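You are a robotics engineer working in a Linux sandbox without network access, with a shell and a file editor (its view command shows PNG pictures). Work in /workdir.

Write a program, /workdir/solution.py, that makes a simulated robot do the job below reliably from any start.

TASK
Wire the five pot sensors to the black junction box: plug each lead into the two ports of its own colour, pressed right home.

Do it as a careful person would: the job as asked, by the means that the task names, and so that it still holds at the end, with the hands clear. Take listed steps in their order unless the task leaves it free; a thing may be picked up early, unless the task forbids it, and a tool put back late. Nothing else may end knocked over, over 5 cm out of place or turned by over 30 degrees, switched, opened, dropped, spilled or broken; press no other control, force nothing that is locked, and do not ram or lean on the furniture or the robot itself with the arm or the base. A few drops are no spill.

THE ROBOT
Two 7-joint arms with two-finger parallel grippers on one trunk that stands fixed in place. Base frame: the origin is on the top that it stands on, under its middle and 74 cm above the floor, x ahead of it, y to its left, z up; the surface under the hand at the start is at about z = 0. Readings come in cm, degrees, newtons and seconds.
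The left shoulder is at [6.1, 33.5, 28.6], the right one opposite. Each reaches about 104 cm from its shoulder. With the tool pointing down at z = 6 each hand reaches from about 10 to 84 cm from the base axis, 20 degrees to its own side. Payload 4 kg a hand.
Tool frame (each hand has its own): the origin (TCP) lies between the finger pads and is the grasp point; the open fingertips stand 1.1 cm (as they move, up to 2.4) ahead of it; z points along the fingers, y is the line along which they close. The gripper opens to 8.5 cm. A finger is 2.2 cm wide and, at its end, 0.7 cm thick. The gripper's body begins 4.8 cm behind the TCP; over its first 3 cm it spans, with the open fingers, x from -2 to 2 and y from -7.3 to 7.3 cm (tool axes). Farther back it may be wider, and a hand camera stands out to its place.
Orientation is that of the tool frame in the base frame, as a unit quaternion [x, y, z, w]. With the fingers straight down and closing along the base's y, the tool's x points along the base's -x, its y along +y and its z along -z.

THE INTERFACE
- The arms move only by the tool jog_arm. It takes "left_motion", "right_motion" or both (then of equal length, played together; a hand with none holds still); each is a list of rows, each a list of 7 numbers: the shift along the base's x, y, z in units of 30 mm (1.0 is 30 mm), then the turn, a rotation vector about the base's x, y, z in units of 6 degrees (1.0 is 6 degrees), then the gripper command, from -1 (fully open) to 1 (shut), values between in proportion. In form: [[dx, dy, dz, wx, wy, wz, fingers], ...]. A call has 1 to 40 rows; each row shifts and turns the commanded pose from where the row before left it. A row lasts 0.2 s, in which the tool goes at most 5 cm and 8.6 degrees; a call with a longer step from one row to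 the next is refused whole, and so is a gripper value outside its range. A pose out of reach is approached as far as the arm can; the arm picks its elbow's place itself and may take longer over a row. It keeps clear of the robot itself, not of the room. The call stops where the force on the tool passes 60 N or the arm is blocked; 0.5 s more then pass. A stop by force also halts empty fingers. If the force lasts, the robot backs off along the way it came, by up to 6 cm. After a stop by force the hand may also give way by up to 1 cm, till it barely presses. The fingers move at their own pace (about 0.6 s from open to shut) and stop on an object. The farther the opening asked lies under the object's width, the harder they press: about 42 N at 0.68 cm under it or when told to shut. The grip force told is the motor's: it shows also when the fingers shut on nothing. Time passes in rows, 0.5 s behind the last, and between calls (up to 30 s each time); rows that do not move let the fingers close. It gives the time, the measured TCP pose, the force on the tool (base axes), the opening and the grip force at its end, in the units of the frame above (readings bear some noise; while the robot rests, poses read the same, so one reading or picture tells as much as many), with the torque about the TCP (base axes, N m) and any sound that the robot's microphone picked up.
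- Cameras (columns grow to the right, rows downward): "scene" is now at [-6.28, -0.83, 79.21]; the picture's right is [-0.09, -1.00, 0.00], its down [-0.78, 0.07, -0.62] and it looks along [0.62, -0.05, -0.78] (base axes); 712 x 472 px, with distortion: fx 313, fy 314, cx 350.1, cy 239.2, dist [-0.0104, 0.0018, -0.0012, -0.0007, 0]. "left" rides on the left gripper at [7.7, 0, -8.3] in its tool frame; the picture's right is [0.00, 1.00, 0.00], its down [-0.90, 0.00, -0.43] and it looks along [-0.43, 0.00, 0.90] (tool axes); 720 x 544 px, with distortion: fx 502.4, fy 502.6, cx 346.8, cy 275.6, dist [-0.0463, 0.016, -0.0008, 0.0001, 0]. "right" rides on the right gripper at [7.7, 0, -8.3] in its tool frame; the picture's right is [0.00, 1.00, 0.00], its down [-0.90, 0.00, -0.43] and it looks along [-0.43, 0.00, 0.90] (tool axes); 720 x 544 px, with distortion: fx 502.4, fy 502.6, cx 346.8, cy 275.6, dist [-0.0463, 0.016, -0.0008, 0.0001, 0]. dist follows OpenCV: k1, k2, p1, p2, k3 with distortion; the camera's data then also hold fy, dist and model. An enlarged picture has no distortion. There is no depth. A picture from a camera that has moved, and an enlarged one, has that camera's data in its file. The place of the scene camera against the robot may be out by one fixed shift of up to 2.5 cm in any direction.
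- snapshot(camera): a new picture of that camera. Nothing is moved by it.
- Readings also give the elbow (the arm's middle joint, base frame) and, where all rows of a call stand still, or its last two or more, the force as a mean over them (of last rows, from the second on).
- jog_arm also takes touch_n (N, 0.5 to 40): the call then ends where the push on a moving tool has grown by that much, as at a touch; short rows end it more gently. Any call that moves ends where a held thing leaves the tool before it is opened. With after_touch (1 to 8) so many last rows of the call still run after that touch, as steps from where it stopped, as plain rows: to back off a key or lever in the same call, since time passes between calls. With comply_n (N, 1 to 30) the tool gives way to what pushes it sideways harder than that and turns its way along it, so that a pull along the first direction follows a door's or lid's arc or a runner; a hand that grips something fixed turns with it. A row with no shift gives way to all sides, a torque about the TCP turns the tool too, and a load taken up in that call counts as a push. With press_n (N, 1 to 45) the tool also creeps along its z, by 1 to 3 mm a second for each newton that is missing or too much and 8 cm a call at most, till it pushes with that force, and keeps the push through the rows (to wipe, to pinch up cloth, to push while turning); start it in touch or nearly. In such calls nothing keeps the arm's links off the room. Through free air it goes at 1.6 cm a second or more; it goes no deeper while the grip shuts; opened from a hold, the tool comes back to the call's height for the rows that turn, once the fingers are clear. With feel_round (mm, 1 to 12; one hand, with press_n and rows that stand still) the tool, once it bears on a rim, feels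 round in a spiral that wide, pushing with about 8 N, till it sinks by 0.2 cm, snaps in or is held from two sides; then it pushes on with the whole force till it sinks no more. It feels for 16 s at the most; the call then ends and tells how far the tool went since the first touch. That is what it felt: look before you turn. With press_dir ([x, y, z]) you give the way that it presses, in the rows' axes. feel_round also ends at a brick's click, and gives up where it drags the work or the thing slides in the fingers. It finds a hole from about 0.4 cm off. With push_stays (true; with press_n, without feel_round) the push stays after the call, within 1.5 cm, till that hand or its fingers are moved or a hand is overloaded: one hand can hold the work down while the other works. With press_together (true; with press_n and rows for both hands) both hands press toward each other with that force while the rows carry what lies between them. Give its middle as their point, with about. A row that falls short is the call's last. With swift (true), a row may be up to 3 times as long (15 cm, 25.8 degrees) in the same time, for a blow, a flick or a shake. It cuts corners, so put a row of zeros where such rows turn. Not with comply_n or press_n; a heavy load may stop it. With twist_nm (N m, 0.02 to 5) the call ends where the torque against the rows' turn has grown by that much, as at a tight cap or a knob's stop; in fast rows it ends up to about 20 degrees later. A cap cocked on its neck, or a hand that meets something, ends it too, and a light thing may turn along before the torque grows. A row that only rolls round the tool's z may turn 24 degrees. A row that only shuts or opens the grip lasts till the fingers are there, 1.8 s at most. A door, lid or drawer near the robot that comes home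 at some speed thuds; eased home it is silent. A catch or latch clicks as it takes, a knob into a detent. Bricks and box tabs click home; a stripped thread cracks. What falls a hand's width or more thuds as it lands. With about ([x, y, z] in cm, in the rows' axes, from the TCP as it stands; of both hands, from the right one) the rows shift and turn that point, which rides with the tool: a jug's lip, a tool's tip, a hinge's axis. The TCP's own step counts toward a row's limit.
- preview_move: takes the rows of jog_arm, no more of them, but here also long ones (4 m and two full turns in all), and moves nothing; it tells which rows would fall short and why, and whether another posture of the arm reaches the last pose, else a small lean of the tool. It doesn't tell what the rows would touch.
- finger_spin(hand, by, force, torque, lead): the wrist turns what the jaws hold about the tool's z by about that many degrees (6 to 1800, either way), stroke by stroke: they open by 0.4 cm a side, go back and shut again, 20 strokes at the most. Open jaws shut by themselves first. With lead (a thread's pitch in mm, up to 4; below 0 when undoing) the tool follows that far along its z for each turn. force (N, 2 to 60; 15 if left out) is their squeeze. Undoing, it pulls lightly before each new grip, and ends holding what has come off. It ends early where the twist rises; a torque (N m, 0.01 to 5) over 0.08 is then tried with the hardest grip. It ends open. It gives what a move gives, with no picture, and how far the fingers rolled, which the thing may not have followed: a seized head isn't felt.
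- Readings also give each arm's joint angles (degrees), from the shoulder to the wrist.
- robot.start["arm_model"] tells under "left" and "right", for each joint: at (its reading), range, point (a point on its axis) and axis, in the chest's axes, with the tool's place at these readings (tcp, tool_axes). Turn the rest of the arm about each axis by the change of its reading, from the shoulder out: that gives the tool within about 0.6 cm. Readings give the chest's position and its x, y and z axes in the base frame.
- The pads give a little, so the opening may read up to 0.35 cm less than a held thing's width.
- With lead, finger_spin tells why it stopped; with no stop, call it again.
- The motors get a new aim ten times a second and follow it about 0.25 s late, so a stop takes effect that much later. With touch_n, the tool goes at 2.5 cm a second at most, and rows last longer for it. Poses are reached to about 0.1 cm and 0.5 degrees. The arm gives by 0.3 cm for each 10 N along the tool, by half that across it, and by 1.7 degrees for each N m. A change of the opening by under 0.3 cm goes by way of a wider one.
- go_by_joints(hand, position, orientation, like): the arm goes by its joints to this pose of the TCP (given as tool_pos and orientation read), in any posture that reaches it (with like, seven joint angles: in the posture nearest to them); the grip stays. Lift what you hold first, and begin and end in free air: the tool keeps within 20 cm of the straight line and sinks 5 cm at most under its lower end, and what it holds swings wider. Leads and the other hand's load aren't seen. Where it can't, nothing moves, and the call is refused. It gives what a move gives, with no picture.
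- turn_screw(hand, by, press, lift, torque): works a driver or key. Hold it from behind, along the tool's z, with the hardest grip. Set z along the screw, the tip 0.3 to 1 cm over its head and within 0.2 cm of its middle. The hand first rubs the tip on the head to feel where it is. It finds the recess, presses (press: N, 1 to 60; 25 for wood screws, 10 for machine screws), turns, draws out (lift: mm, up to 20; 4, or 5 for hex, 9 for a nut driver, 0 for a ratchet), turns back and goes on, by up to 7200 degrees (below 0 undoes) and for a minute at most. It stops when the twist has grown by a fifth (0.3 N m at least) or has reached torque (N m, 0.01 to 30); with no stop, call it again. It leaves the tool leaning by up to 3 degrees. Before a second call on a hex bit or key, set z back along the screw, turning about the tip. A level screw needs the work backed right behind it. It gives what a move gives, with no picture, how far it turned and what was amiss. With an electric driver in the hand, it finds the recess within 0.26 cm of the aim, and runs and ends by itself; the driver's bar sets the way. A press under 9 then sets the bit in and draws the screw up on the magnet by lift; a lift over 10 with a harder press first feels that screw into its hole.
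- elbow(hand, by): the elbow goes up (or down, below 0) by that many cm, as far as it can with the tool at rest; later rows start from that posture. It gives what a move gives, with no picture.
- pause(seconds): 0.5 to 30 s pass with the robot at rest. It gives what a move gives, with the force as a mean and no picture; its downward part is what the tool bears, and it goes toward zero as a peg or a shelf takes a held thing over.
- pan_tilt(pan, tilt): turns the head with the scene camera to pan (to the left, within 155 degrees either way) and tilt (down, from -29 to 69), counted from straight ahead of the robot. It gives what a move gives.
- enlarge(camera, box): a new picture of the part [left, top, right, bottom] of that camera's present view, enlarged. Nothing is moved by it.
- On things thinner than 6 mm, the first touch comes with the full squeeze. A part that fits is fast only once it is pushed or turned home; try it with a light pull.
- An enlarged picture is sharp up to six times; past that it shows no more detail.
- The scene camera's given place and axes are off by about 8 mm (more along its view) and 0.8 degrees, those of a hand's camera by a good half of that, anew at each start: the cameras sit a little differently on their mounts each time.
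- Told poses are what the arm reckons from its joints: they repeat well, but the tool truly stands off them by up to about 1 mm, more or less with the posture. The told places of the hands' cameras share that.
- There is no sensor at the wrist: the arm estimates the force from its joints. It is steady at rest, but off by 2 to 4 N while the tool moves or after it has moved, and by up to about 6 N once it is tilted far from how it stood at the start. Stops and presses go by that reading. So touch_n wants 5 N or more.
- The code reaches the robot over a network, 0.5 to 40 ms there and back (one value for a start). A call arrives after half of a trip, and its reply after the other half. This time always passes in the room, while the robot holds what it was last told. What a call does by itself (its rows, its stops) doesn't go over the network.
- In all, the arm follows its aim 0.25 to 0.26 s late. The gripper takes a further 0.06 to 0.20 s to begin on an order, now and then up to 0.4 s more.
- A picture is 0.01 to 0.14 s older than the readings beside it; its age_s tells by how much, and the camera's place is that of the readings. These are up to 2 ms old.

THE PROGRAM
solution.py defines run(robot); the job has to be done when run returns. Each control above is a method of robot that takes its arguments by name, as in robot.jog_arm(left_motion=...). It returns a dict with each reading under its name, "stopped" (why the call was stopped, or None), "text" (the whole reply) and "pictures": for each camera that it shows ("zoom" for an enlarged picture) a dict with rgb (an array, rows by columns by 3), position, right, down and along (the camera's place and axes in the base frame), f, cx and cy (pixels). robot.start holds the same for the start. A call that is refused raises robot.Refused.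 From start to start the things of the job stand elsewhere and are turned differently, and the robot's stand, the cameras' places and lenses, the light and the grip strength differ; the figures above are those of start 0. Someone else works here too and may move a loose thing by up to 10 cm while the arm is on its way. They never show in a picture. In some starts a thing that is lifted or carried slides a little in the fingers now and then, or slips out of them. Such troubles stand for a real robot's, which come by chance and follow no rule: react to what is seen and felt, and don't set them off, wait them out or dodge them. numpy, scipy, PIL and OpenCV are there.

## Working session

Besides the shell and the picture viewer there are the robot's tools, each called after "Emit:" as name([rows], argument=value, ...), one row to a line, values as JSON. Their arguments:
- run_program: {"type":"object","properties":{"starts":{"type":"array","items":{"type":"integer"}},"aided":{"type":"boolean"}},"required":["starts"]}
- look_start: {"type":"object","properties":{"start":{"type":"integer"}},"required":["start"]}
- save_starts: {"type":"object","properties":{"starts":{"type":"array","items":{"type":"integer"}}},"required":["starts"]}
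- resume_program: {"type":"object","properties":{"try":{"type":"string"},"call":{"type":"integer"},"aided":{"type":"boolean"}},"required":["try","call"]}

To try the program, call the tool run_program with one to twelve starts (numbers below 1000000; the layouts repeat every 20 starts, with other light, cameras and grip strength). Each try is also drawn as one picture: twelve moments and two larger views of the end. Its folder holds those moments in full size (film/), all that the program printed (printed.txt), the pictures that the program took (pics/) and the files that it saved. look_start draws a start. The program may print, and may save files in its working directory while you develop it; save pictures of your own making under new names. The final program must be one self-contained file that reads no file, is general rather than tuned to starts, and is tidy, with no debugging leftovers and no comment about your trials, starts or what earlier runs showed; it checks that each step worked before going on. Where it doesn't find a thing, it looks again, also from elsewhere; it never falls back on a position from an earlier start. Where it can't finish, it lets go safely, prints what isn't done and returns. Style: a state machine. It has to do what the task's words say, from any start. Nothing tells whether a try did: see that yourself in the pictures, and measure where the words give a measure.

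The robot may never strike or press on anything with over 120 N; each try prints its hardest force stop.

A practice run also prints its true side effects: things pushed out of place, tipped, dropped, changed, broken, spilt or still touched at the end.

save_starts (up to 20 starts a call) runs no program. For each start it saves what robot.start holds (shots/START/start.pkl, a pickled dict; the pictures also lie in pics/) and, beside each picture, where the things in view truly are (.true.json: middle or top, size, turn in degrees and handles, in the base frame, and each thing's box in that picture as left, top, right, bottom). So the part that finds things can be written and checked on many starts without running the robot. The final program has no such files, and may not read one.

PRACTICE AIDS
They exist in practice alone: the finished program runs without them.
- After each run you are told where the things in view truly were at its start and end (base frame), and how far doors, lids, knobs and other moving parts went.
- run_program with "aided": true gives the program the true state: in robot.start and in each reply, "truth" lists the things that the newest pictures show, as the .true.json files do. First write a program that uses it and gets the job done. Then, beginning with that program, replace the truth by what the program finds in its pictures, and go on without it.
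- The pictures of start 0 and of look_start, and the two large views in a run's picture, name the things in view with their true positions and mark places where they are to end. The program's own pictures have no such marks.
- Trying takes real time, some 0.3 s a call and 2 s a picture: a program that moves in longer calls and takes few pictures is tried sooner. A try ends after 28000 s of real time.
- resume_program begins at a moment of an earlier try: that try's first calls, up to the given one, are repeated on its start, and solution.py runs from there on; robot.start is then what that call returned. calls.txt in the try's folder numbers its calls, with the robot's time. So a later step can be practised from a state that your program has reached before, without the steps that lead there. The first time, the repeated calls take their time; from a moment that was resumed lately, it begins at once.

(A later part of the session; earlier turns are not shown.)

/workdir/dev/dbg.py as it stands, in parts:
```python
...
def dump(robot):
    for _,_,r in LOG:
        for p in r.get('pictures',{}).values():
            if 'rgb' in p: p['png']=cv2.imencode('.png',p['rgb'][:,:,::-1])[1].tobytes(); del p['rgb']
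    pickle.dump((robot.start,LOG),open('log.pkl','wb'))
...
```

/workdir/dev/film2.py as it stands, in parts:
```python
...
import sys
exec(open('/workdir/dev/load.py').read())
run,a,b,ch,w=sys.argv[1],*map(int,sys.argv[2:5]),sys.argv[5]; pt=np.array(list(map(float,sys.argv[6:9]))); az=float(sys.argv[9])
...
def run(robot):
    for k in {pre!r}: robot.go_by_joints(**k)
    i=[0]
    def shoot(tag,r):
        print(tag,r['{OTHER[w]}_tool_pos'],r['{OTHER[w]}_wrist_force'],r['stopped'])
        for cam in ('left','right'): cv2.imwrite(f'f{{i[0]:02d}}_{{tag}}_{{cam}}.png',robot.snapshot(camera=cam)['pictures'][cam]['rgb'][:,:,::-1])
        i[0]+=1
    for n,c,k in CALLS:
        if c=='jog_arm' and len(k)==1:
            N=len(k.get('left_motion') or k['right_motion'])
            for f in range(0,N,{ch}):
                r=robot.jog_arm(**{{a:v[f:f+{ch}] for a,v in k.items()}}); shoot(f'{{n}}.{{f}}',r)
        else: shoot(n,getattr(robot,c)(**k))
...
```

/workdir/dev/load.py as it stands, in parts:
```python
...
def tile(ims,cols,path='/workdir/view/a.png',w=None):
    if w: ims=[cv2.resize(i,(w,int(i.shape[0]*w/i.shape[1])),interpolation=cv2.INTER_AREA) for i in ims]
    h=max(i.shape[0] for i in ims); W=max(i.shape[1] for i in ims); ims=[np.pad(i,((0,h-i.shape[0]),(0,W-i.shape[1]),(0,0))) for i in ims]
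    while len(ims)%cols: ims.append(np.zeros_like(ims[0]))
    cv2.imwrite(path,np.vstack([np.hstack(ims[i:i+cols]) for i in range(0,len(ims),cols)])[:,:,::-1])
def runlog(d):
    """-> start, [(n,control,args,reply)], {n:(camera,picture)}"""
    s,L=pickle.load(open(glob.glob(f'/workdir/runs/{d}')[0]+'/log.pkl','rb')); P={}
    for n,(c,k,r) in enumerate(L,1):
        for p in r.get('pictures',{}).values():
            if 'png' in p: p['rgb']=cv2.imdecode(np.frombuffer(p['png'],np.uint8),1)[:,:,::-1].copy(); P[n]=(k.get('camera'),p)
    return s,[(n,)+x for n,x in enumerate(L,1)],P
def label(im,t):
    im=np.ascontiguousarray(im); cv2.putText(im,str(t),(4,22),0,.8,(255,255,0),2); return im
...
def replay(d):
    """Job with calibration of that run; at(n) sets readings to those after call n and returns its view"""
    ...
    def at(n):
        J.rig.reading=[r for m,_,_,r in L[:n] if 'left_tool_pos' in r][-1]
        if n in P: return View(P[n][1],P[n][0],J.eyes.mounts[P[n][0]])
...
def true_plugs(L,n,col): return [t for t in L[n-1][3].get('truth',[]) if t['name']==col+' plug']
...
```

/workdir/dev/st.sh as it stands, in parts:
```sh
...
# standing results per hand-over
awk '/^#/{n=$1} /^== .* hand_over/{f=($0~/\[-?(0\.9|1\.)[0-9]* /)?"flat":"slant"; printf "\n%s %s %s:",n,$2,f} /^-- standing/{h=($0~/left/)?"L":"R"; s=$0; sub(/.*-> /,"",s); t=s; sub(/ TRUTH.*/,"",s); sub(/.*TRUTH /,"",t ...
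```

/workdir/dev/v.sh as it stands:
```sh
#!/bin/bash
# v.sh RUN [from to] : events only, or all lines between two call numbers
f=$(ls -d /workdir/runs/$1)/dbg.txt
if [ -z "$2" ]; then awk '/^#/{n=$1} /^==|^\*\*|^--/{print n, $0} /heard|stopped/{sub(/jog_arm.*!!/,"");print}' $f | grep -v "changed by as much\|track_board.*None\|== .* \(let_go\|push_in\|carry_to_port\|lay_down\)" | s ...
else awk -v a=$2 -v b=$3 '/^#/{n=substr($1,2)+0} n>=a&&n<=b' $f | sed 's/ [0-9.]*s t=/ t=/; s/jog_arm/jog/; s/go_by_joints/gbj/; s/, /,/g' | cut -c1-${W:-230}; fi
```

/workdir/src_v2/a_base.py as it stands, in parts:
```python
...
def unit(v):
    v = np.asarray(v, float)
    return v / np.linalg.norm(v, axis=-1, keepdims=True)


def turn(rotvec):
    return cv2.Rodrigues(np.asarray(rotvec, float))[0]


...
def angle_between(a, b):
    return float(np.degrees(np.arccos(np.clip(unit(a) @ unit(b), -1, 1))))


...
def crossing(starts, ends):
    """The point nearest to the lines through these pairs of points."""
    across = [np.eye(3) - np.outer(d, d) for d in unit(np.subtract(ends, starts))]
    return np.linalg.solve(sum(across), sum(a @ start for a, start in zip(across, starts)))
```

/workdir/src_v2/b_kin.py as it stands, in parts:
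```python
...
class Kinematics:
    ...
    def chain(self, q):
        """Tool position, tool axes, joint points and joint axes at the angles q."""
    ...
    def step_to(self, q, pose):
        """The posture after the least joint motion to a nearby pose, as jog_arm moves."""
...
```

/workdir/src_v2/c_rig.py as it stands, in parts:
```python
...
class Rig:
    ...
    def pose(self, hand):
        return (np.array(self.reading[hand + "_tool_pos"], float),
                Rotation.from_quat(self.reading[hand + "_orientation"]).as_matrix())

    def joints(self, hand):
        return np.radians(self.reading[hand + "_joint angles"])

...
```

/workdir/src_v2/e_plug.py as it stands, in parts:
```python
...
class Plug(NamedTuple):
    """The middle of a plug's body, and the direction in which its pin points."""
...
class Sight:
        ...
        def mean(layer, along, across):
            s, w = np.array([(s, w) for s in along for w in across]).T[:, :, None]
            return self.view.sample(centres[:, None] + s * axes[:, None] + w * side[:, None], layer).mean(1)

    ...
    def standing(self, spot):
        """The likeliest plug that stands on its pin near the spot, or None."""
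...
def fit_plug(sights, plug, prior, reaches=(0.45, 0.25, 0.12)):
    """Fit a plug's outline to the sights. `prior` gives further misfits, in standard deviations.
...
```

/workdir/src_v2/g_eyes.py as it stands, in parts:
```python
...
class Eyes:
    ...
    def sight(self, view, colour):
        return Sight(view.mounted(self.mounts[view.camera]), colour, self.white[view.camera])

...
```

View /workdir/view/a.png

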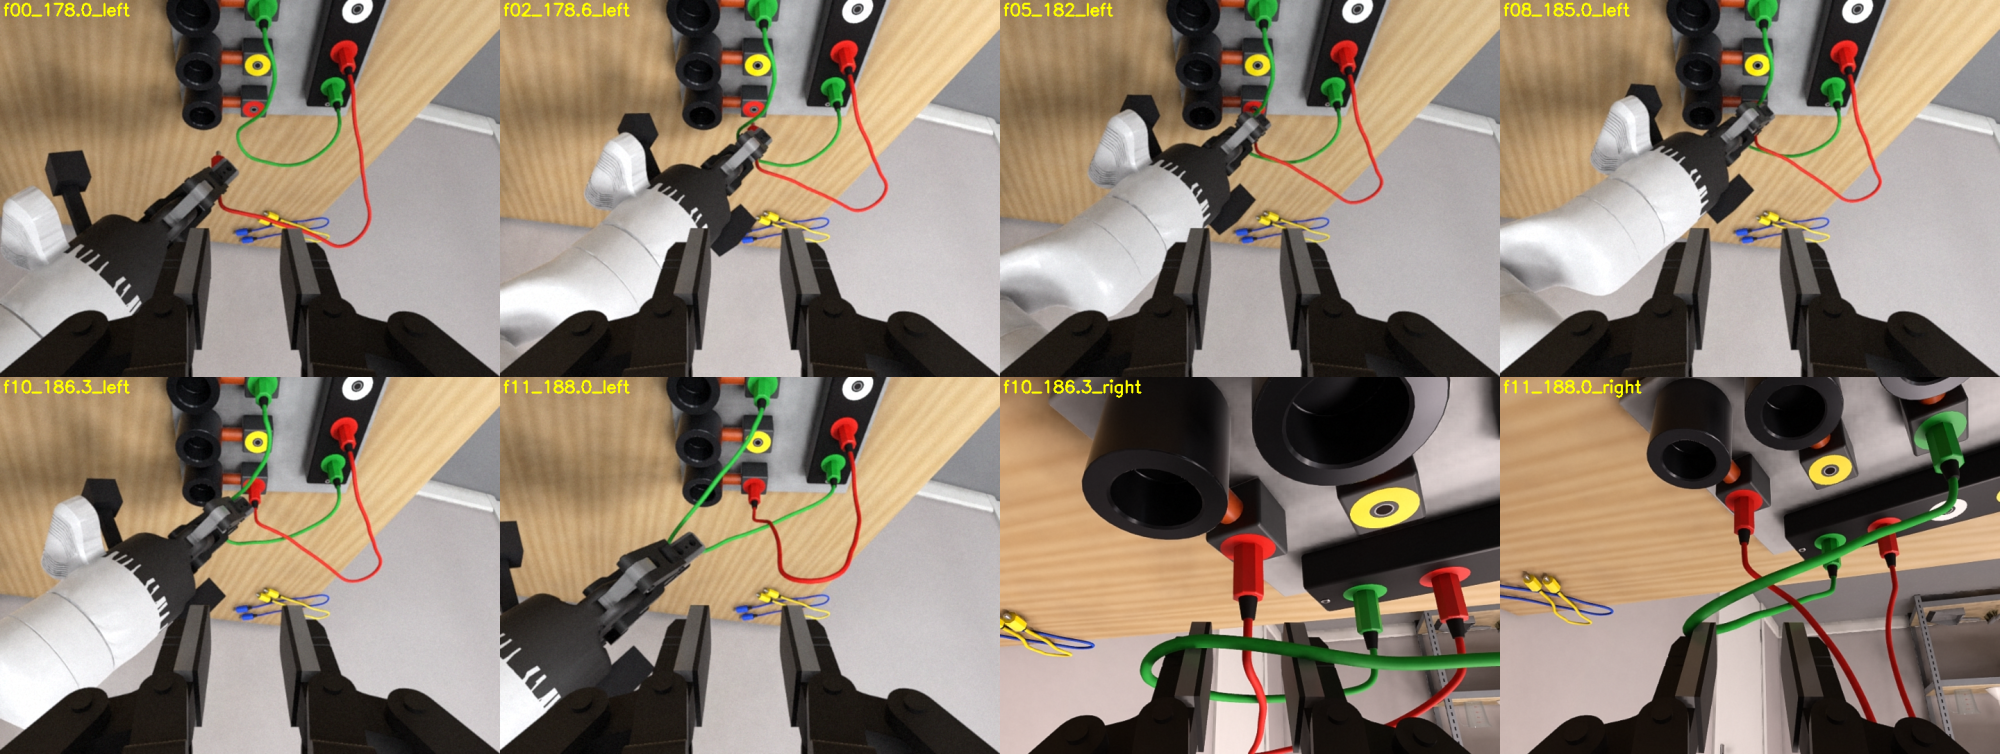

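```bash
cd /workdir; cat > /tmp/a.py <<'E'
exec(open('/workdir/dev/load.py').read())
J,L,at=replay('017_start150')
for n in (92,93,94):
    _,c,k,r=L[n-1]; print(n,np.sum(k['left_motion'],0),len(k['left_motion']),{a:v for a,v in k.items() if 'motion' not in a}, r['left_tool_pos'], r['left_orientation'],r['stopped'])
print(L[93][3]['text'][-500:])
ns=[n for n,c,k,r in L if 372<=n<=412 and r.get('pictures')]; print(ns)
tile([label(at(n).rgb.copy(),n) for n in ns][:12],4,w=440)
E
python /tmp/a.py; dev/v.sh 017_start150 372 411 | grep -v "enlarge\|snapshot" | cut -c1-100
```

```text
92 [ 0.02 -0.17  0.01  1.32  0.19 -0.    7.  ] 7 {'press_n': 24, 'press_dir': [0, 0, -1]} [59.39, 3.16, 7.07] [0.644, 0.727, -0.159, 0.18] None
93 [0.   0.   0.   0.   0.   0.   0.39] 1 {} [59.37, 3.2, 7.04] [0.643, 0.727, -0.159, 0.18] None
94 [-0.1   0.77  1.47  0.    0.    0.    1.55] 4 {} [58.8, 5.3, 9.87] [0.644, 0.728, -0.156, 0.177] None
.3]
right_tool_pos: [37.53, -8.88, 17.8]
right_orientation: [-0.085, 0.996, -0.001, -0.002]
right_wrist_force: [-0.1, 0.7, -1.2]
right_torque: [-0.13, -0.15, -0.14]
right_width: 1.47
right_finger_force: 39.9
right_joint angles: [-2.9, 33.9, -60.2, 105.5, 33.5, 60.9, 119.4]
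right_elbow: [28.89, -35.01, 63.8]
left joints allow a turn about the tool's z of: [330.0, -110.0]
chest position: [0.02, 0.01, 28.58]
chest axes: [[1.0, 0.0, 0.0], [0.0, 1.0, 0.0], [0.0, 0.0, 1.0]]
head pan, tilt: [6.6, 55.1]
[375, 376, 379, 381, 383, 386, 388, 396, 398, 405, 407]
#372 jog t=623.1 R[43.79,5.61,19.71] F[2.5,-2.8,-1.0] w2.55/0.0 J[58,30,-2,94,35,50,92]
== blue pick_up held={}
#373 jog t=624.3 R[43.78,5.63,19.7] F[2.6,-2.7,-0.8] w2.76/0.1 J[58,30,-2,94,35,50,92]
#374 gbj t=628.1 R[56.76,-43.31,13.73] F[2.2,0.2,1.5] w2.76/0.1 J[-11,37,1,86,-1,56,49]
== blue search held={}
#377 gbj t=634.0 R[36.01,-24.01,30.0] F[2.7,-0.5,0.8] w2.76/0.1 J[-51,12,-77,105,12,73,150]
#378 gbj t=640.1 L[50.54,51.39,33.46] F[-1.2,0.5,-1.1] w2.55/0.0 J[-28,10,2,94,-13,57,35]
#380 gbj t=641.8 L[37.55,51.36,33.96] F[1.6,-2.9,-1.4] w2.55/0.0 J[-33,-1,6,104,-10,66,42]
#382 gbj t=646.5 L[31.51,15.65,33.83] F[0.9,-0.9,-0.4] w2.55/0.1 J[32,-3,-4,104,3,75,-37]
== blue pick_up held={}
#384 gbj t=652.0 L[40.05,48.02,29.99] F[0.7,-0.3,-1.9] w2.55/0.0 J[-66,16,-54,96,14,75,-71]
#385 gbj t=656.2 R[27.73,-2.54,13.69] F[1.0,-0.7,0.6] w2.76/0.1 J[29,26,-34,114,20,46,154]
#387 jog t=657.4 R[27.63,-2.35,8.66] F[0.7,-0.9,1.1] w2.76/0.1 J[33,32,-30,117,26,37,149]
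#389 jog t=659.1 R[27.94,-2.61,3.71] F[-0.2,-6.7,23.9] w2.88/4.5 J[39,38,-23,119,31,30,144]
#390 jog t=660.0 R[27.66,-2.13,3.75] F[-2.4,-2.7,25.7] w0.0/30.4 J[38,38,-23,119,31,29,144]
** pick_up raised Trouble: the right hand does not hold the plug alone
== blue recover held={}
#391 pause t=661.5
#392 jog t=662.8 L[40.03,48.0,30.01] F[0.9,-0.1,-1.6] w2.76/0.2 J[-66,16,-54,96,14,75,-71]
#393 jog t=664.9 R[27.64,-2.15,3.77] F[1.4,-0.5,0.9] w2.81/0.1 J[38,38,-24,119,31,29,144]
#394 jog t=667.2 R[27.69,-2.41,16.03] F[1.0,-0.7,-2.4] w2.81/0.1 J[27,24,-37,112,19,49,155]
== blue pick_up held={}
#395 jog t=668.1 R[29.41,-3.64,13.66] F[0.7,-0.2,1.8] w2.81/0.0 J[27,26,-33,113,19,46,152]
#397 jog t=669.3 R[29.37,-3.53,8.71] F[2.2,-3.1,1.0] w2.81/0.1 J[31,32,-28,117,25,37,146]
#399 jog t=671.0 R[29.53,-3.46,3.31] F[3.0,-1.2,9.8] w2.97/0.0 J[35,38,-23,119,31,28,141]
#400 jog t=672.1 R[29.46,-3.37,3.52] F[-1.2,-2.2,20.0] w0.76/39.7 J[35,38,-23,119,31,29,140]
** pick_up raised Trouble: the right hand does not hold the plug alone
== blue recover held={}
#401 pause t=673.6
#402 jog t=676.1 R[29.44,-3.28,3.83] F[1.9,-0.3,-0.2] w2.81/0.0 J[35,38,-24,119,31,29,140]
#403 jog t=678.4 R[29.4,-3.56,15.88] F[0.9,0.0,-1.5] w2.81/0.0 J[25,24,-36,112,19,50,150]
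== blue pick_up held={}
#404 jog t=679.4 R[27.7,-2.47,13.68] F[2.4,-2.7,1.0] w2.81/0.0 J[28,27,-36,113,22,46,153]
#406 jog t=680.6 R[29.8,-3.52,8.65] F[2.7,-0.6,0.8] w2.81/0.1 J[29,32,-30,116,26,38,145]
#408 jog t=682.3 R[29.88,-3.48,3.13] F[1.9,-1.6,12.1] w2.88/0.3 J[33,39,-24,119,32,28,140]
#409 jog t=683.2 R[29.95,-3.51,3.17] F[2.2,-1.3,11.8] w1.31/39.6 J[34,39,-24,119,32,28,139]
#410 jog t=684.9 R[29.66,-3.48,10.45] F[1.9,0.5,-0.8] w0.0/32.0 J[28,30,-32,116,25,40,146] !! stoppe
** pick_up raised Trouble: the move was stopped: stopped in row 7 (right hand): the held thing left 
== blue recover held={'right': 'Plug([0.2  0.   2.46],[-1.   -0.    0.01])'}
#411 pause t=686.4
```

View /workdir/view/a.png

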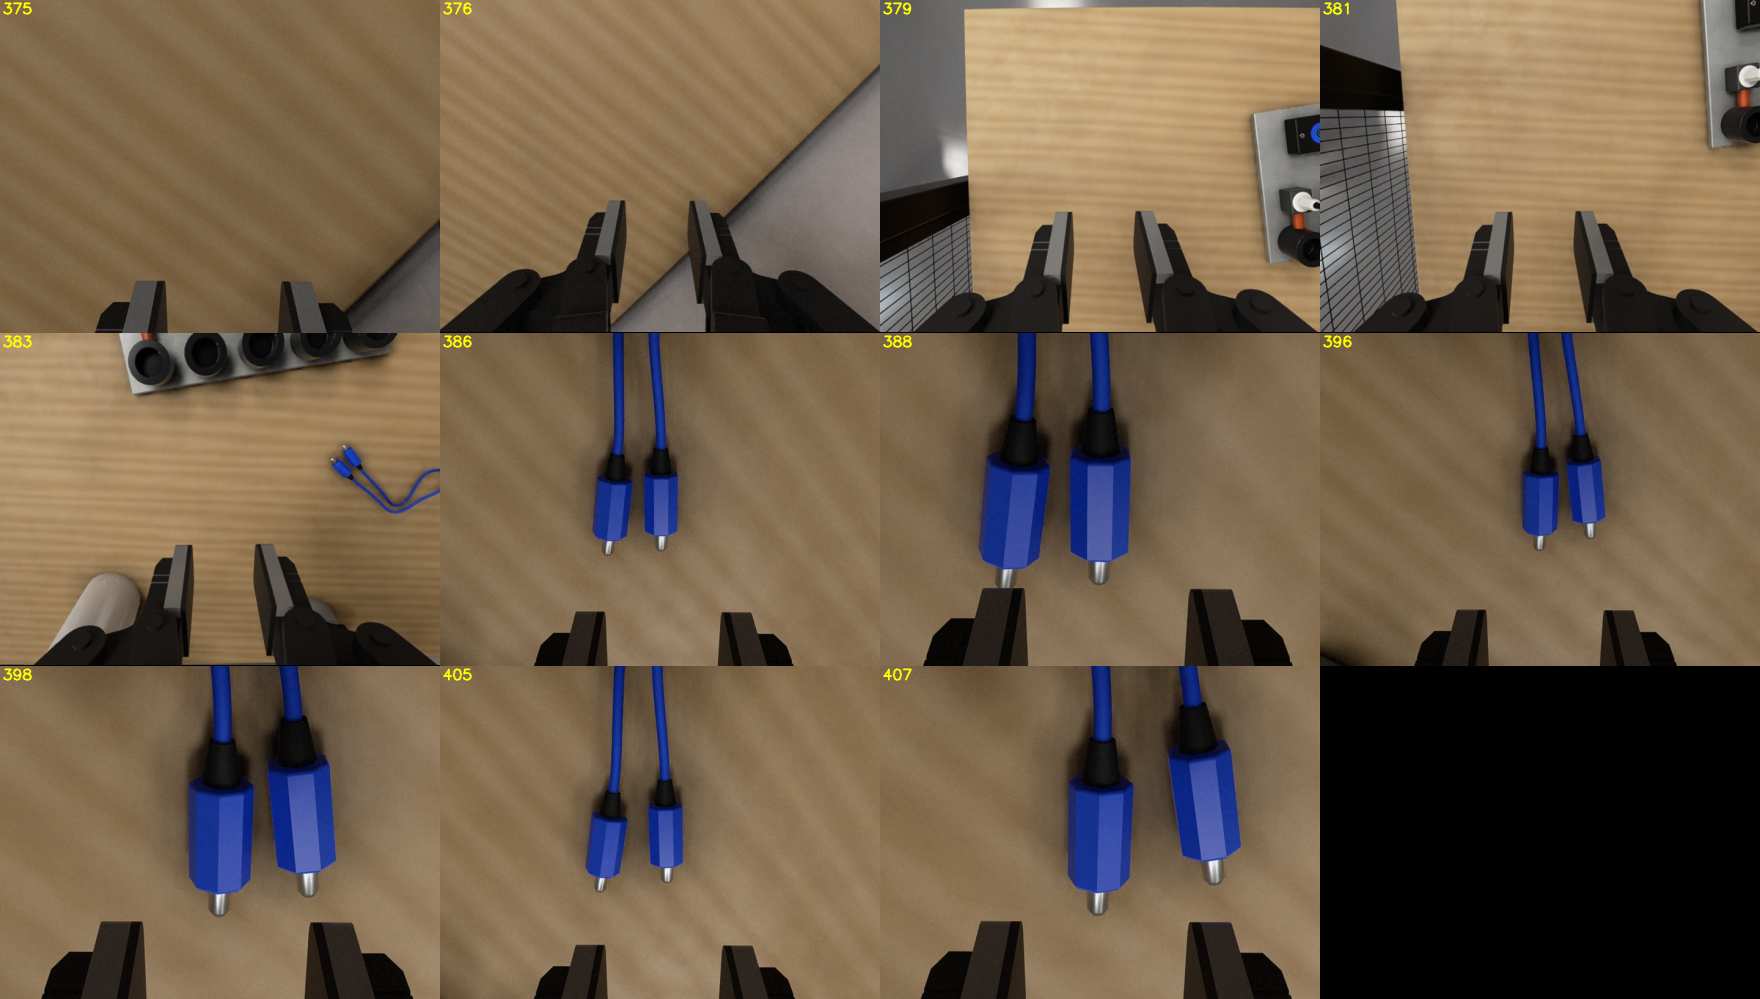

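```bash
cd /workdir; cat > /tmp/a.py <<'E'
exec(open('/workdir/dev/load.py').read())
J,L,at=replay('017_start150')
S=pickle.load(open('runs/017_start150/states.pkl','rb')); print([(n,s) for n,s,_ in S if 280<n<345])
n0=[n for n,s,_ in S if s=='pick_up'][3]
ns=[n for n,c,k,r in L if n0<=n<=n0+26 and r.get('pictures')]; print(ns)
ov=[n for n,c,k,r in L if n<36 and c=='snapshot' and k['camera']=='right'][-2:]
tile([label(at(n).rgb.copy(),n) for n in ov[:1]+ns][:8],4,w=440)
for n in ns: print(n,[t['centre'] for t in true_plugs(L,n,'blue')],[t['centre'] for t in true_plugs(L,n,'yellow')])
E
python /tmp/a.py
```

```text
[(289, 'hand_over'), (318, 'lay_down'), (323, 'hand_over'), (344, 'carry_to_port')]
[284, 286, 295, 297, 299, 302, 304, 306]
284 [[59.2, -46.3, 0.7], [56.8, -43.2, 0.7]] [[51.7, -36.9, 0.7], [52.6, -34.1, 0.7]]
286 [[59.2, -46.3, 0.7], [56.8, -43.2, 0.7]] [[51.7, -36.9, 0.7], [52.6, -34.1, 0.7]]
295 [[32.8, -7.3, 7.7], [33.9, -6.7, 9.3]] [[29.0, -13.3, 36.9], [22.9, -7.1, 3.8]]
297 [[33.5, -8.3, 7.7], [34.6, -7.6, 9.3]] [[29.0, -13.3, 36.9], [23.9, -10.0, 3.6]]
299 [[31.5, -7.2, 7.3], [32.3, -6.1, 8.9]] [[29.0, -13.3, 36.9], [23.4, -14.3, 4.0]]
302 [[33.1, -7.9, 6.9], [33.6, -6.6, 8.3]] [[29.0, -13.3, 36.3], [24.4, -11.7, 2.7]]
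304 [[30.5, -14.5, 6.8], [31.4, -13.0, 7.8]] [[29.0, -13.3, 36.4], [23.1, -14.2, 2.7]]
306 [[23.7, -13.9, 6.8], [24.2, -12.2, 7.7]] [[29.0, -13.3, 36.4], [18.7, -14.7, 3.7]]
```

View /workdir/view/a.png

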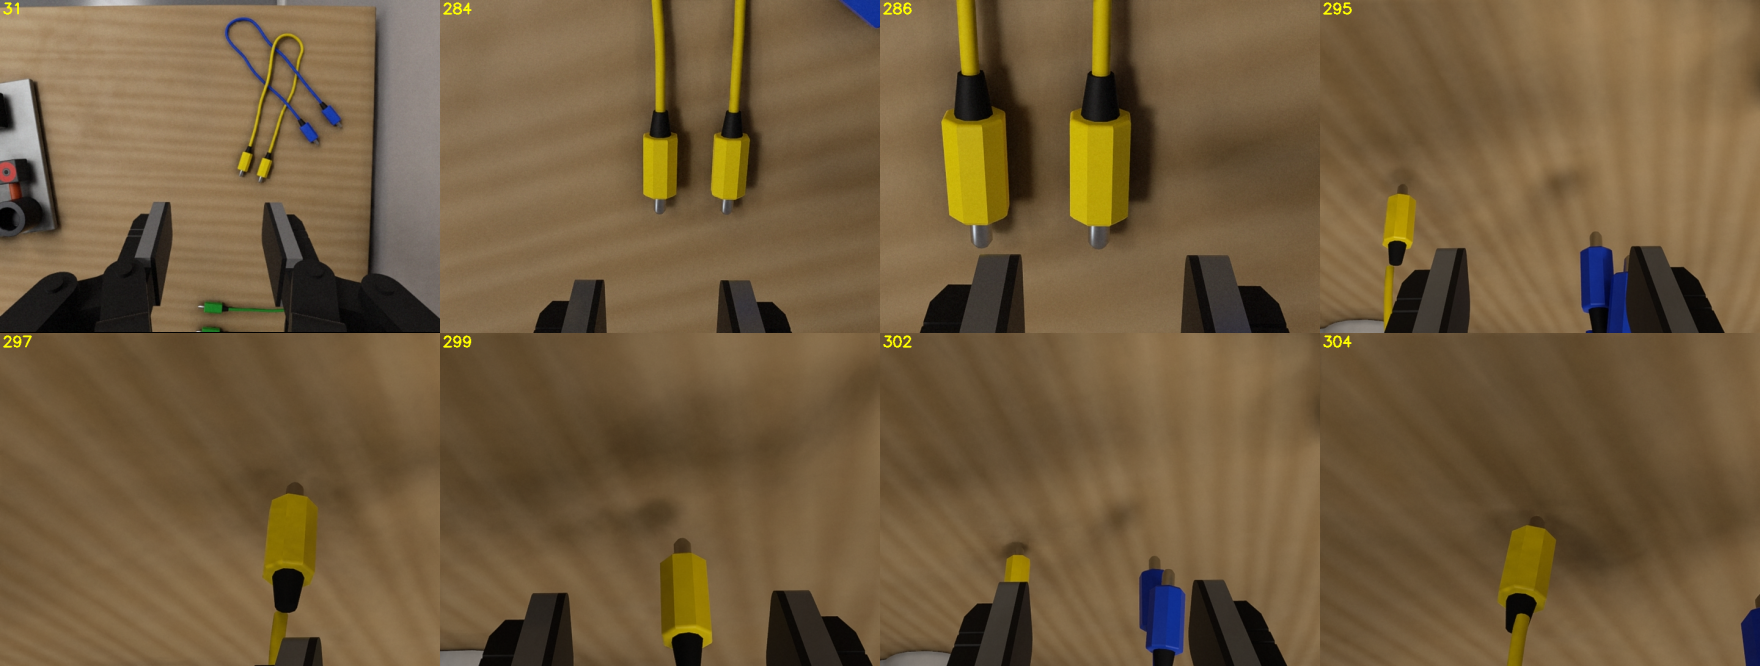

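```bash
cd /workdir
cp -r src src_v3; cat dev/t6.py dev/fake.py; python dev/t6.py 2>&1 | tail -24 | cut -c1-220
```

```text
# dry run of the whole job on the kinematic fake, vision replaced by truth
from fake import *
import load
def dry(i,verbose=False):
    f=Fake(i,verbose); J=Job(f); g=J.rig; T=f.T
    b=named(T,'sensor bar')[0]; g.board=Board(*b['centre'][:2],b['yaw']-90)
    edges={0:-60,1:-68,2:-45,3:-58,4:-53,5:-53,6:-63,7:-53,8:-47,9:-58,10:-53,11:-68,12:-66,13:-63,14:-48,15:-58,16:-64,17:-58,18:-48,19:-48}
    g.wall=edges[i]-1
    B=g.board; J.eyes.snapshot=lambda c:None; J.eyes.note_discs=lambda *a:0; J.eyes.calibrate=lambda *a:B
    load.PortMap=lambda v:type('P',(),dict(best=lambda s:(B,1)))()
    g.travel("right", (np.array([36.0, -24, 28]), slant(-60, 0)))
    for h in HANDS:
        J.study_board(h); a,b=J.overviews(h)[:2]; g.travel(h,a); g.glide({h:[b]})
    t_survey=f.t
    J.names='red yellow green blue white green red white yellow blue'.split()
    J.stands={h:J.choose_stand(h) for h in HANDS}
    for c in TINTS:
        L=np.array(named(T,c+' lead')[0]['centre']); J.seen[c]=[]
        for t in named(T,c+' plug'):
            p=np.array(t['centre']); a=heading(t['yaw']+90)
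            if abs(a@unit(p-L))<.8: a=unit((p-L)*[1,1,0])
            J.seen[c].append(Plug(p,a*np.sign(a@(p-L))))
    class S:
        def lying(s,w): return [p for p in J.seen[J.colour] if w(p.centre)]
        def clutter(s,p): return 0
    J.eyes.sight=lambda *a:S(); J.eyes.close_up=lambda *a:None
    J.holds_plug=lambda h:bool(g.grip[h]==1); J.line_up=lambda h:None; J.plug_lag=lambda *a:0.; J.track_board=lambda v:False; J.eyes.snapshot=lambda c:None
    sw=J.sweep_port; J.sweep_port=lambda *a:sw(*a)+1; f.pause=lambda **k:f._rep()
    def sp(t):
        spot,az=J.stands[t]; p,R=backed(pose_for(SLANT_GRIP,upright(spot),az),8); g.glide({t:[(p+6*heading(az+90*SIDE[t]),R)]})
        return upright(J.stands[t][0])
    J.standing_plug=sp; f.r['text']='snap'
    st=J.next_lead; worst={}
    while st:
        f.trace=[]; t0=f.t; both=all(J.held.values()); name=st.__name__
        if verbose and name not in('decide','next_lead'): print('==',J.colour,name)
        try: st=st()
        except Trouble as x: print(i,'TROUBLE',J.colour,name,x); break
        if verbose and name=='carry_to_port' and both:
            for q in f.trace[::3]:
                P={h:g.arm[h].chain(q[h])[0] for h in HANDS}; print('      ',P['left'].round(),P['right'].round(),round(np.linalg.norm(P['left']-P['right'])),'gap %.1f'%g.gaps('left',q['left'],g.balls('right',q['right']))[4])
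        for q in f.trace:
            P={h:g.arm[h].chain(q[h])[0] for h in HANDS}
            if both and all(J.held.values()): worst[('near',name)]=min(worst.get(('near',name),99),round(np.linalg.norm(P['left']-P['right'])))
            if both and all(J.held.values()): worst[('tether',name)]=max(worst.get(('tether',name),0),round(np.linalg.norm(P['left']-P['right'])))
            for h in HANDS:
                G=np.r_[g.gaps(h,q[h],g.balls(OTHER[h],q[OTHER[h]])),g.arm[h].margin(q[h])]
                for k,(nm,lim) in enumerate((('wall',2),('table',-.2),('board',-1.5),('trunk',1),('arms',2),('joint',6))):
                    if G[k]<lim: key=(J.colour,name,h if nm!='arms' else '',nm); worst[key]=min(worst.get(key,99),round(G[k],1))
    print(i,'t=%.0f/%.0f'%(t_survey,f.t),[(s[0][:2].tolist(),s[1]) for s in J.stands.values()],' '.join(':'.join(k)+'=%g'%v for k,v in worst.items()))
if __name__=='__main__':
    if len(sys.argv)>1: dry(int(sys.argv[1]),True)
    else:
        from multiprocessing import Pool
        Pool(2).map(dry,range(20),1)
from load import *
class Fake:
    """kinematic stand-in for the robot"""
    class Refused(Exception): pass
    def __init__(s,i,verbose=True):
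        s.start,s.T=shot(i); s.r=dict(s.start); s.k={h:Kinematics(s.start,h) for h in HANDS}; s.q={h:np.radians(s.start[h+'_joint angles']) for h in HANDS}; s.t=0; s.v=verbose; s.trace=[]
    def _rep(s):
        for h in HANDS:
            p,R,pts,_=s.k[h].chain(s.q[h]); s.r[h+'_tool_pos']=p; s.r[h+'_orientation']=Rotation.from_matrix(R).as_quat(); s.r[h+'_joint angles']=np.degrees(s.q[h]); s.r[h+'_elbow']=pts[3]
        s.r['stopped']=None; s.r['time']=s.t; return dict(s.r)
    def go_by_joints(s,hand,position,orientation,like):
        d=np.abs(np.array(like)-np.degrees(s.q[hand])).max(); s.t+=d/20+.5; s.q[hand]=np.radians(like); r=s._rep()
        if s.v: print('  joints',hand,np.round(position),np.round(like),'%.0f deg'%d,'elbow',np.round(r[hand+'_elbow']))
        return r
    def jog_arm(s,left_motion=None,right_motion=None,**k):
        rows={h:m for h,m in (('left',left_motion),('right',right_motion)) if m}; P={h:s.k[h].chain(s.q[h])[:2] for h in rows}
        for i in range(len(next(iter(rows.values())))):
            for h,m in rows.items():
                p,R=P[h]; P[h]=p+3*np.array(m[i][:3]),turn(np.radians(6*np.array(m[i][3:6])))@R
                q=s.k[h].step_to(s.q[h],P[h])
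                if q is None: print('  !!! OUT OF REACH',h,P[h][0])
                else: s.q[h]=q
            s.trace.append(dict(s.q)); s.t+=.2
        s.t+=.5; r=s._rep()
        if s.v:
            for h in rows: print('  jog',h,np.round(P[h][0]),np.round(np.degrees(s.q[h])),'elbow',np.round(r[h+'_elbow']))
        return r
1 t=59/581 [([31.0, -6.0], -105), ([31.0, 16.0], 40)] near:carry_to_port=27 tether:carry_to_port=32 near:push_in=26 tether:push_in=28
3 t=55/577 [([31.0, -6.0], -105), ([31.0, 16.0], 40)] near:carry_to_port=27 tether:carry_to_port=32 near:push_in=26 tether:push_in=28
4 t=57/582 [([31.0, -6.0], -105), ([31.0, 16.0], 40)] near:carry_to_port=27 tether:carry_to_port=31 near:push_in=26 tether:push_in=28
6 t=53/577 [([31.0, -6.0], -105), ([31.0, 16.0], 40)] near:carry_to_port=26 tether:carry_to_port=31 near:push_in=26 tether:push_in=28
9 t=57/580 [([28.0, -6.0], -120), ([31.0, 16.0], 40)] near:carry_to_port=27 tether:carry_to_port=32 near:push_in=26 tether:push_in=28
11 t=56/580 [([28.0, -6.0], -120), ([31.0, 16.0], 40)] green:pick_up:right:joint=5.6 green:hand_over:right:joint=5.6 near:carry_to_port=27 tether:carry_to_port=32 near:push_in=26 tether:push_in=28
12 t=56/578 [([31.0, -6.0], -105), ([31.0, 16.0], 40)] near:carry_to_port=27 tether:carry_to_port=32 near:push_in=26 tether:push_in=28
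14 t=63/594 [([31.0, -6.0], -105), ([31.0, 16.0], 40)] near:carry_to_port=26 tether:carry_to_port=31 near:push_in=26 tether:push_in=28
16 t=63/592 [([31.0, -6.0], -105), ([31.0, 16.0], 40)] near:carry_to_port=27 tether:carry_to_port=32 near:push_in=26 tether:push_in=28 blue:pick_up:right:wall=1.5
18 t=63/591 [([31.0, -6.0], -105), ([31.0, 16.0], 40)] near:carry_to_port=26 tether:carry_to_port=31 near:push_in=26 tether:push_in=28
0 t=55/577 [([31.0, -6.0], -105), ([31.0, 16.0], 40)] near:carry_to_port=26 tether:carry_to_port=31 near:push_in=26 tether:push_in=28
2 t=63/588 [([31.0, -6.0], -105), ([31.0, 16.0], 40)] near:carry_to_port=26 tether:carry_to_port=31 near:push_in=26 tether:push_in=28
5 t=60/582 [([31.0, -6.0], -105), ([31.0, 16.0], 40)] near:carry_to_port=26 tether:carry_to_port=31 near:push_in=26 tether:push_in=28
7 t=57/578 [([31.0, -6.0], -105), ([31.0, 16.0], 40)] near:carry_to_port=26 tether:carry_to_port=31 near:push_in=26 tether:push_in=28
8 t=62/582 [([31.0, -6.0], -105), ([31.0, 10.0], 40)] near:carry_to_port=26 tether:carry_to_port=31 near:push_in=26 tether:push_in=28
10 t=58/582 [([31.0, -6.0], -105), ([31.0, 16.0], 40)] near:carry_to_port=26 tether:carry_to_port=31 near:push_in=26 tether:push_in=28
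13 t=63/586 [([31.0, -6.0], -105), ([31.0, 16.0], 40)] near:carry_to_port=27 tether:carry_to_port=32 near:push_in=26 tether:push_in=28
15 t=55/577 [([31.0, -6.0], -105), ([31.0, 16.0], 40)] near:carry_to_port=27 tether:carry_to_port=31 near:push_in=26 tether:push_in=28
17 t=66/593 [([31.0, -6.0], -105), ([31.0, 16.0], 40)] near:carry_to_port=27 tether:carry_to_port=32 near:push_in=26 tether:push_in=28
19 t=63/590 [([31.0, -6.0], -105), ([31.0, 16.0], 40)] near:carry_to_port=26 tether:carry_to_port=31 near:push_in=26 tether:push_in=28
```

```bash
cd /workdir; cat > /tmp/a.py <<'E'
exec(open('/workdir/dev/load.py').read())
def swivel(arm,q):
    _,_,P,_=arm.chain(q); line=unit(P[5]-P[1]); up=unit(UP-line*line[2]); e=P[3]-P[1]
    return np.degrees(np.arctan2(e@np.cross(up,line),e@up))
for run,a,b in (('017_start154',120,162),('017_start147',160,262)):
  J,L,at=replay(run); arm=J.rig.arm['right']; print(run)
  for n,c,k,r in L[a:b]:
    if 'right_motion' in k or k.get('hand')=='right':
        at(n-1); q=J.rig.joints('right'); p,R=J.rig.pose('right'); s0=swivel(arm,q)
        for m in k.get('right_motion',[]):
            p=p+3*np.array(m[:3]); R=turn(np.radians(6*np.array(m[3:6])))@R; q=arm.step_to(q,(p,R))
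        at(n); q1=J.rig.joints('right')
        if abs(swivel(arm,q1)-s0)>2: print(n,c,np.round(r['right_tool_pos']),np.round(np.degrees(q1)),'swivel %.0f -> %.0f model %.0f'%(s0,swivel(arm,q1),swivel(arm,q)),np.round(r['right_elbow']))
E
python /tmp/a.py
```

```text
017_start154
127 jog_arm [28. 15.  8.] [ 59.  40. -25. 119. 103.  36.  50.] swivel -14 -> -17 model -16 [ 20. -10.  61.]
129 jog_arm [28. 14.  8.] [ 53.  46. -34. 131. 130.  54.  22.] swivel -17 -> -25 model -19 [25. -9. 58.]
132 jog_arm [26. 12. 16.] [ 38.  37. -53. 103.  52.  55.  96.] swivel -25 -> -32 model -22 [ 26. -18.  62.]
134 jog_arm [ 34. -26.  17.] [-38.  20. -65. 125.  24.  49. 126.] swivel -32 -> -21 model -22 [ 16. -42.  68.]
158 jog_arm [ 33. -23.  34.] [ -62.   17. -101.  102.   18.   81.  133.] swivel -22 -> -25 model -20 [ 10. -44.  69.]
161 jog_arm [36. -2. 18.] [  7.  39. -62.  99.  37.  65. 114.] swivel -25 -> -38 model -37 [ 32. -30.  62.]
017_start147
163 go_by_joints [24. 10. 13.] [ 57.  28. -29. 123.  80.  33.  68.] swivel 0 -> -15 model 0 [ 17. -17.  66.]
170 jog_arm [29. 15.  8.] [ 58.  40. -24. 119. 104.  34.  51.] swivel -14 -> -16 model -16 [ 21. -11.  61.]
172 jog_arm [29. 14.  8.] [ 57.  46. -30. 128. 125.  53.  27.] swivel -16 -> -22 model -18 [23. -8. 58.]
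175 jog_arm [26. 11. 16.] [ 37.  38. -55. 103.  54.  56.  94.] swivel -23 -> -34 model -22 [ 27. -18.  62.]
177 jog_arm [ 34. -26.  17.] [-40.  22. -69. 125.  27.  50. 121.] swivel -34 -> -24 model -25 [ 17. -44.  68.]
258 jog_arm [ 35. -26.  32.] [-60.  21. -97. 103.  21.  80. 126.] swivel -26 -> -31 model -28 [ 12. -46.  68.]
260 jog_arm [39. -6. 18.] [ -0.  40. -66. 101.  40.  66. 114.] swivel -31 -> -41 model -40 [ 33. -34.  61.]
```

```bash
cd /workdir; cat > dev/t11.py <<'E'
# collect all standing looks of a run prefix: single fits, shares, truth
from load import *
import re
def one(d):
    J,L,at=replay(d); out=[]; n=0; col=None
    for line in open(f'/workdir/runs/{d}/dbg.txt'):
        if line[0]=='#': n=int(line.split()[0][1:])
        if line.startswith('== '): col=line.split()[1]
        if line.startswith('-- standing') and all(L[m-1][1]=='enlarge' for m in (n,n-2,n-4)):
            h='left' if 'left' in line[:30] else 'right'; c=J.stands[h][0]+PIN_END*UP; rec=dict(d=d,n=n,col=col,h=h,az=J.stands[h][1],fits=[],eyes=[],truth=[],res=line.split('->')[1][:5])
            sights=[]
            for m in (n-4,n-2,n):
                s=J.eyes.sight(at(m),col); p=s.standing(c); t=[t for t in true_plugs(L,m,col) if t['centre'][2]<12]
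                if not p or not t: break
                c=p.centre; sights.append(s); rec['fits'].append((p.centre,p.axis,fit_plug([s],p,lambda p:[p.tip[2]/.05,*p.axis[:2]/.3],(0.12,))[1])); rec['eyes'].append(s.view.position); rec['truth'].append((t[0]['centre'],t[0]['tilt'],t[0]['yaw']))
            else:
                for k in (2,3):
                    ce=crossing(rec['eyes'][:k],[f[0] for f in rec['fits'][:k]]); p,sh=fit_plug(sights[:k],Plug(ce,rec['fits'][k-1][1]),lambda p:p.axis[:2]/.3); rec[k]=(p.centre,p.axis,sh)
                out.append(rec)
    return out
from multiprocessing import Pool
R=sum(Pool(2).map(one,[os.path.basename(d) for d in sorted(glob.glob('/workdir/runs/017*'))],1),[]); pickle.dump(R,open('/tmp/stand.pkl','wb')); print(len(R))
E
cd dev; time python t11.py 2>&1 | tail -3
cat > /tmp/b.py <<'E'
exec(open('/workdir/dev/load.py').read())
R=pickle.load(open('/tmp/stand.pkl','rb'))
def still(r,a,b): return np.linalg.norm(np.subtract(r['truth'][a][0],r['truth'][b][0]))<.15 and abs(r['truth'][a][1]-r['truth'][b][1])<=1 and r['truth'][b][0][2]<2.35
def miss(r,k):
    c=crossing(r['eyes'][:k],[f[0] for f in r['fits'][:k]]); return c,max(np.linalg.norm(np.cross(unit(f[0]-e),c-e)) for f,e in zip(r['fits'][:k],r['eyes']))
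S=[r for r in R if still(r,0,1) and still(r,1,2) and r['truth'][0][1]<28]; print(len(S),'still of',len(R))
pc=lambda v:np.round(np.percentile(v,[2,25,50,75,98]),2)
tl=lambda a:angle_between(a,-UP)
for k in range(3): print('single',k,'tilt err',pc([tl(r['fits'][k][1])-r['truth'][k][1] for r in S]),'vs joint',pc([angle_between(r['fits'][k][1],r[3][1]) for r in S]),'pos',pc([np.linalg.norm(r['fits'][k][0]-r['truth'][k][0]) for r in S]),'share',pc([r['fits'][k][2] for r in S]))
def planes(r,k):
    N=np.array([unit(np.cross(f[0]-e,f[1])) for f,e in zip(r['fits'][:k],r['eyes'])]); m=unit(np.mean([f[1] for f in r['fits'][:k]],0))
    return unit(np.linalg.solve(N.T@N+.03*np.eye(3),.03*m))
for k in (2,3):
    print('joint',k,'tilt err',pc([tl(r[k][1])-r['truth'][k-1][1] for r in S]),'share',pc([r[k][2] for r in S]),'pos',pc([np.linalg.norm(r[k][0]-r['truth'][k-1][0]) for r in S]))
    print(' planes tilt err',pc([tl(planes(r,k))-r['truth'][k-1][1] for r in S]),'miss',pc([miss(r,k)[1] for r in S]),'z err',pc([miss(r,k)[0][2]-r['truth'][0][0][2] for r in S]))
M=[r for r in R if not (still(r,0,1) and still(r,1,2))]
print('moved: d12,d23,miss3,z,share')
for r in M[::3]: print(r['d'][-3:],r['n'],*[round(float(np.linalg.norm(np.subtract(r['truth'][a][0],r['truth'][a+1][0]))),1) for a in (0,1)],[t[1] for t in r['truth']],'zt',r['truth'][2][0][2],'miss %.2f %.2f z %.1f %.1f sh %.2f'%(miss(r,2)[1],miss(r,3)[1],miss(r,2)[0][2],miss(r,3)[0][2],r[3][2]))
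E
python /tmp/b.py
```

```text
/workdir/src/a_base.py:21: RuntimeWarning: invalid value encountered in divide
  return v / np.linalg.norm(v, axis=-1, keepdims=True)
221
115 still of 221
single 0 tilt err [-11.07   0.67   1.9    3.42  18.22] vs joint [ 0.23  0.67  1.54  3.08 33.76] pos [0.05 0.09 0.13 0.17 0.48] share [0.42 0.86 1.   1.   1.  ]
single 1 tilt err [-11.15   0.31   1.56   2.59  17.34] vs joint [ 0.23  1.06  1.67  3.18 35.36] pos [0.06 0.12 0.18 0.25 0.46] share [0.46 0.79 1.   1.   1.  ]
single 2 tilt err [-12.89   0.82   1.63   3.34  20.71] vs joint [ 0.19  0.68  1.38  3.12 35.06] pos [0.04 0.1  0.15 0.23 0.5 ] share [0.48 0.82 0.95 1.   1.  ]
joint 2 tilt err [-1.26  1.2   2.    2.93  6.22] share [0.44 0.8  0.95 1.   1.  ] pos [0.05 0.16 0.25 0.36 1.14]
 planes tilt err [-5.39  0.03  0.78  1.58 10.14] miss [0.   0.01 0.03 0.05 0.14] z err [-0.42 -0.03  0.11  0.19  0.44]
joint 3 tilt err [-0.79  1.29  1.99  2.95 19.95] share [0.2  0.58 0.86 0.98 1.  ] pos [0.07 0.14 0.21 0.32 0.57]
 planes tilt err [-1.85 -0.18  0.7   1.84  7.27] miss [0.02 0.04 0.06 0.11 0.28] z err [-0.42 -0.03  0.07  0.14  0.24]
moved: d12,d23,miss3,z,share
140 50 0.1 0.1 [13, 11, 12] zt 2.2 miss 0.03 0.04 z 2.8 2.5 sh 1.00
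140 379 0.1 0.0 [11, 9, 9] zt 2.3 miss 0.00 0.06 z 2.4 2.3 sh 0.74
140 500 0.0 4.6 [39, 39, 26] zt 2.1 miss 1.84 2.43 z -0.9 3.2 sh 0.00
142 146 0.1 1.4 [21, 21, 20] zt 2.2 miss 0.07 0.66 z 1.8 0.8 sh 0.00
142 395 0.0 1.0 [18, 18, 19] zt 2.2 miss 0.13 0.62 z 1.8 1.9 sh 0.00
142 446 0.0 0.8 [22, 22, 36] zt 1.9 miss 0.06 0.43 z 2.4 1.4 sh 0.12
142 494 0.7 2.1 [13, 13, 14] zt 2.3 miss 0.12 1.55 z 3.6 2.6 sh 0.00
142 591 0.0 0.3 [16, 16, 17] zt 2.2 miss 0.02 0.15 z 1.8 2.0 sh 0.14
143 154 0.0 0.6 [28, 28, 30] zt 2.0 miss 0.03 0.74 z 2.2 1.8 sh 0.00
143 325 0.8 0.0 [16, 14, 14] zt 2.2 miss 0.02 1.04 z -5.2 -0.6 sh 0.00
146 147 0.0 1.0 [18, 18, 17] zt 2.2 miss 0.00 0.34 z 2.2 1.2 sh 0.10
146 464 0.0 8.1 [37, 37, 44] zt 3.5 miss 1.31 2.13 z 5.6 13.1 sh 0.00
146 517 2.9 3.8 [38, 37, 36] zt 2.1 miss 0.18 0.86 z 13.0 8.3 sh 0.12
147 64 0.0 0.6 [17, 17, 27] zt 2.1 miss 0.03 0.34 z 2.4 2.0 sh 0.10
147 112 0.7 0.0 [5, 6, 6] zt 2.3 miss 0.01 0.30 z 3.4 3.0 sh 0.05
147 218 0.6 0.0 [17, 16, 16] zt 2.2 miss 0.17 0.38 z 3.4 2.6 sh 0.02
147 398 0.6 0.0 [16, 15, 15] zt 2.2 miss 0.12 0.30 z 1.0 1.3 sh 0.05
150 148 0.0 0.2 [18, 18, 18] zt 2.2 miss 0.01 0.09 z 2.2 2.0 sh 0.36
150 299 3.1 4.3 [5, 10, 13] zt 4.0 miss 0.62 1.09 z 13.6 7.6 sh 0.00
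150 494 0.0 0.0 [10, 10, 10] zt 3.4 miss 0.04 0.07 z 3.4 3.4 sh 0.74
150 534 8.6 0.5 [10, 20, 19] zt 2.4 miss 1.03 1.34 z 16.3 11.9 sh 0.00
150 578 0.1 0.0 [14, 15, 15] zt 2.6 miss 0.01 0.07 z 2.1 2.2 sh 0.57
151 90 0.0 0.3 [20, 20, 20] zt 2.2 miss 0.03 0.24 z 2.3 1.9 sh 0.05
151 120 0.0 1.2 [19, 19, 23] zt 2.1 miss 0.00 0.68 z 2.2 1.8 sh 0.07
151 141 0.0 2.2 [28, 28, 33] zt 2.0 miss 0.00 0.49 z 2.2 3.2 sh 0.31
151 192 0.1 2.1 [36, 36, 38] zt 2.3 miss 0.07 0.91 z 2.6 0.9 sh 0.00
151 228 4.0 1.5 [33, 37, 36] zt 2.8 miss 0.21 1.93 z 7.6 3.5 sh 0.00
151 271 0.6 0.7 [16, 17, 18] zt 3.5 miss 0.10 0.42 z 3.7 3.5 sh 0.05
151 292 0.7 0.1 [27, 26, 26] zt 2.1 miss 0.17 0.31 z 1.8 1.9 sh 0.02
151 328 2.9 2.8 [26, 28, 31] zt 2.7 miss 1.28 1.81 z 0.1 4.3 sh 0.00
151 489 0.7 0.0 [5, 3, 3] zt 2.3 miss 0.21 0.38 z 3.2 2.7 sh 0.10
151 601 0.0 1.1 [20, 20, 30] zt 2.0 miss 0.21 0.54 z 2.4 1.7 sh 0.24
151 699 0.0 0.9 [22, 22, 25] zt 2.1 miss 0.00 0.51 z 2.0 1.2 sh 0.12
154 374 10.2 9.7 [17, 15, 23] zt 3.5 miss 0.63 2.51 z -1.6 2.4 sh 0.00
154 466 0.2 0.8 [12, 13, 12] zt 2.3 miss 0.06 0.36 z 2.6 2.2 sh 0.02
real	1m20.424s
user	2m35.963s
sys	0m2.457s
```

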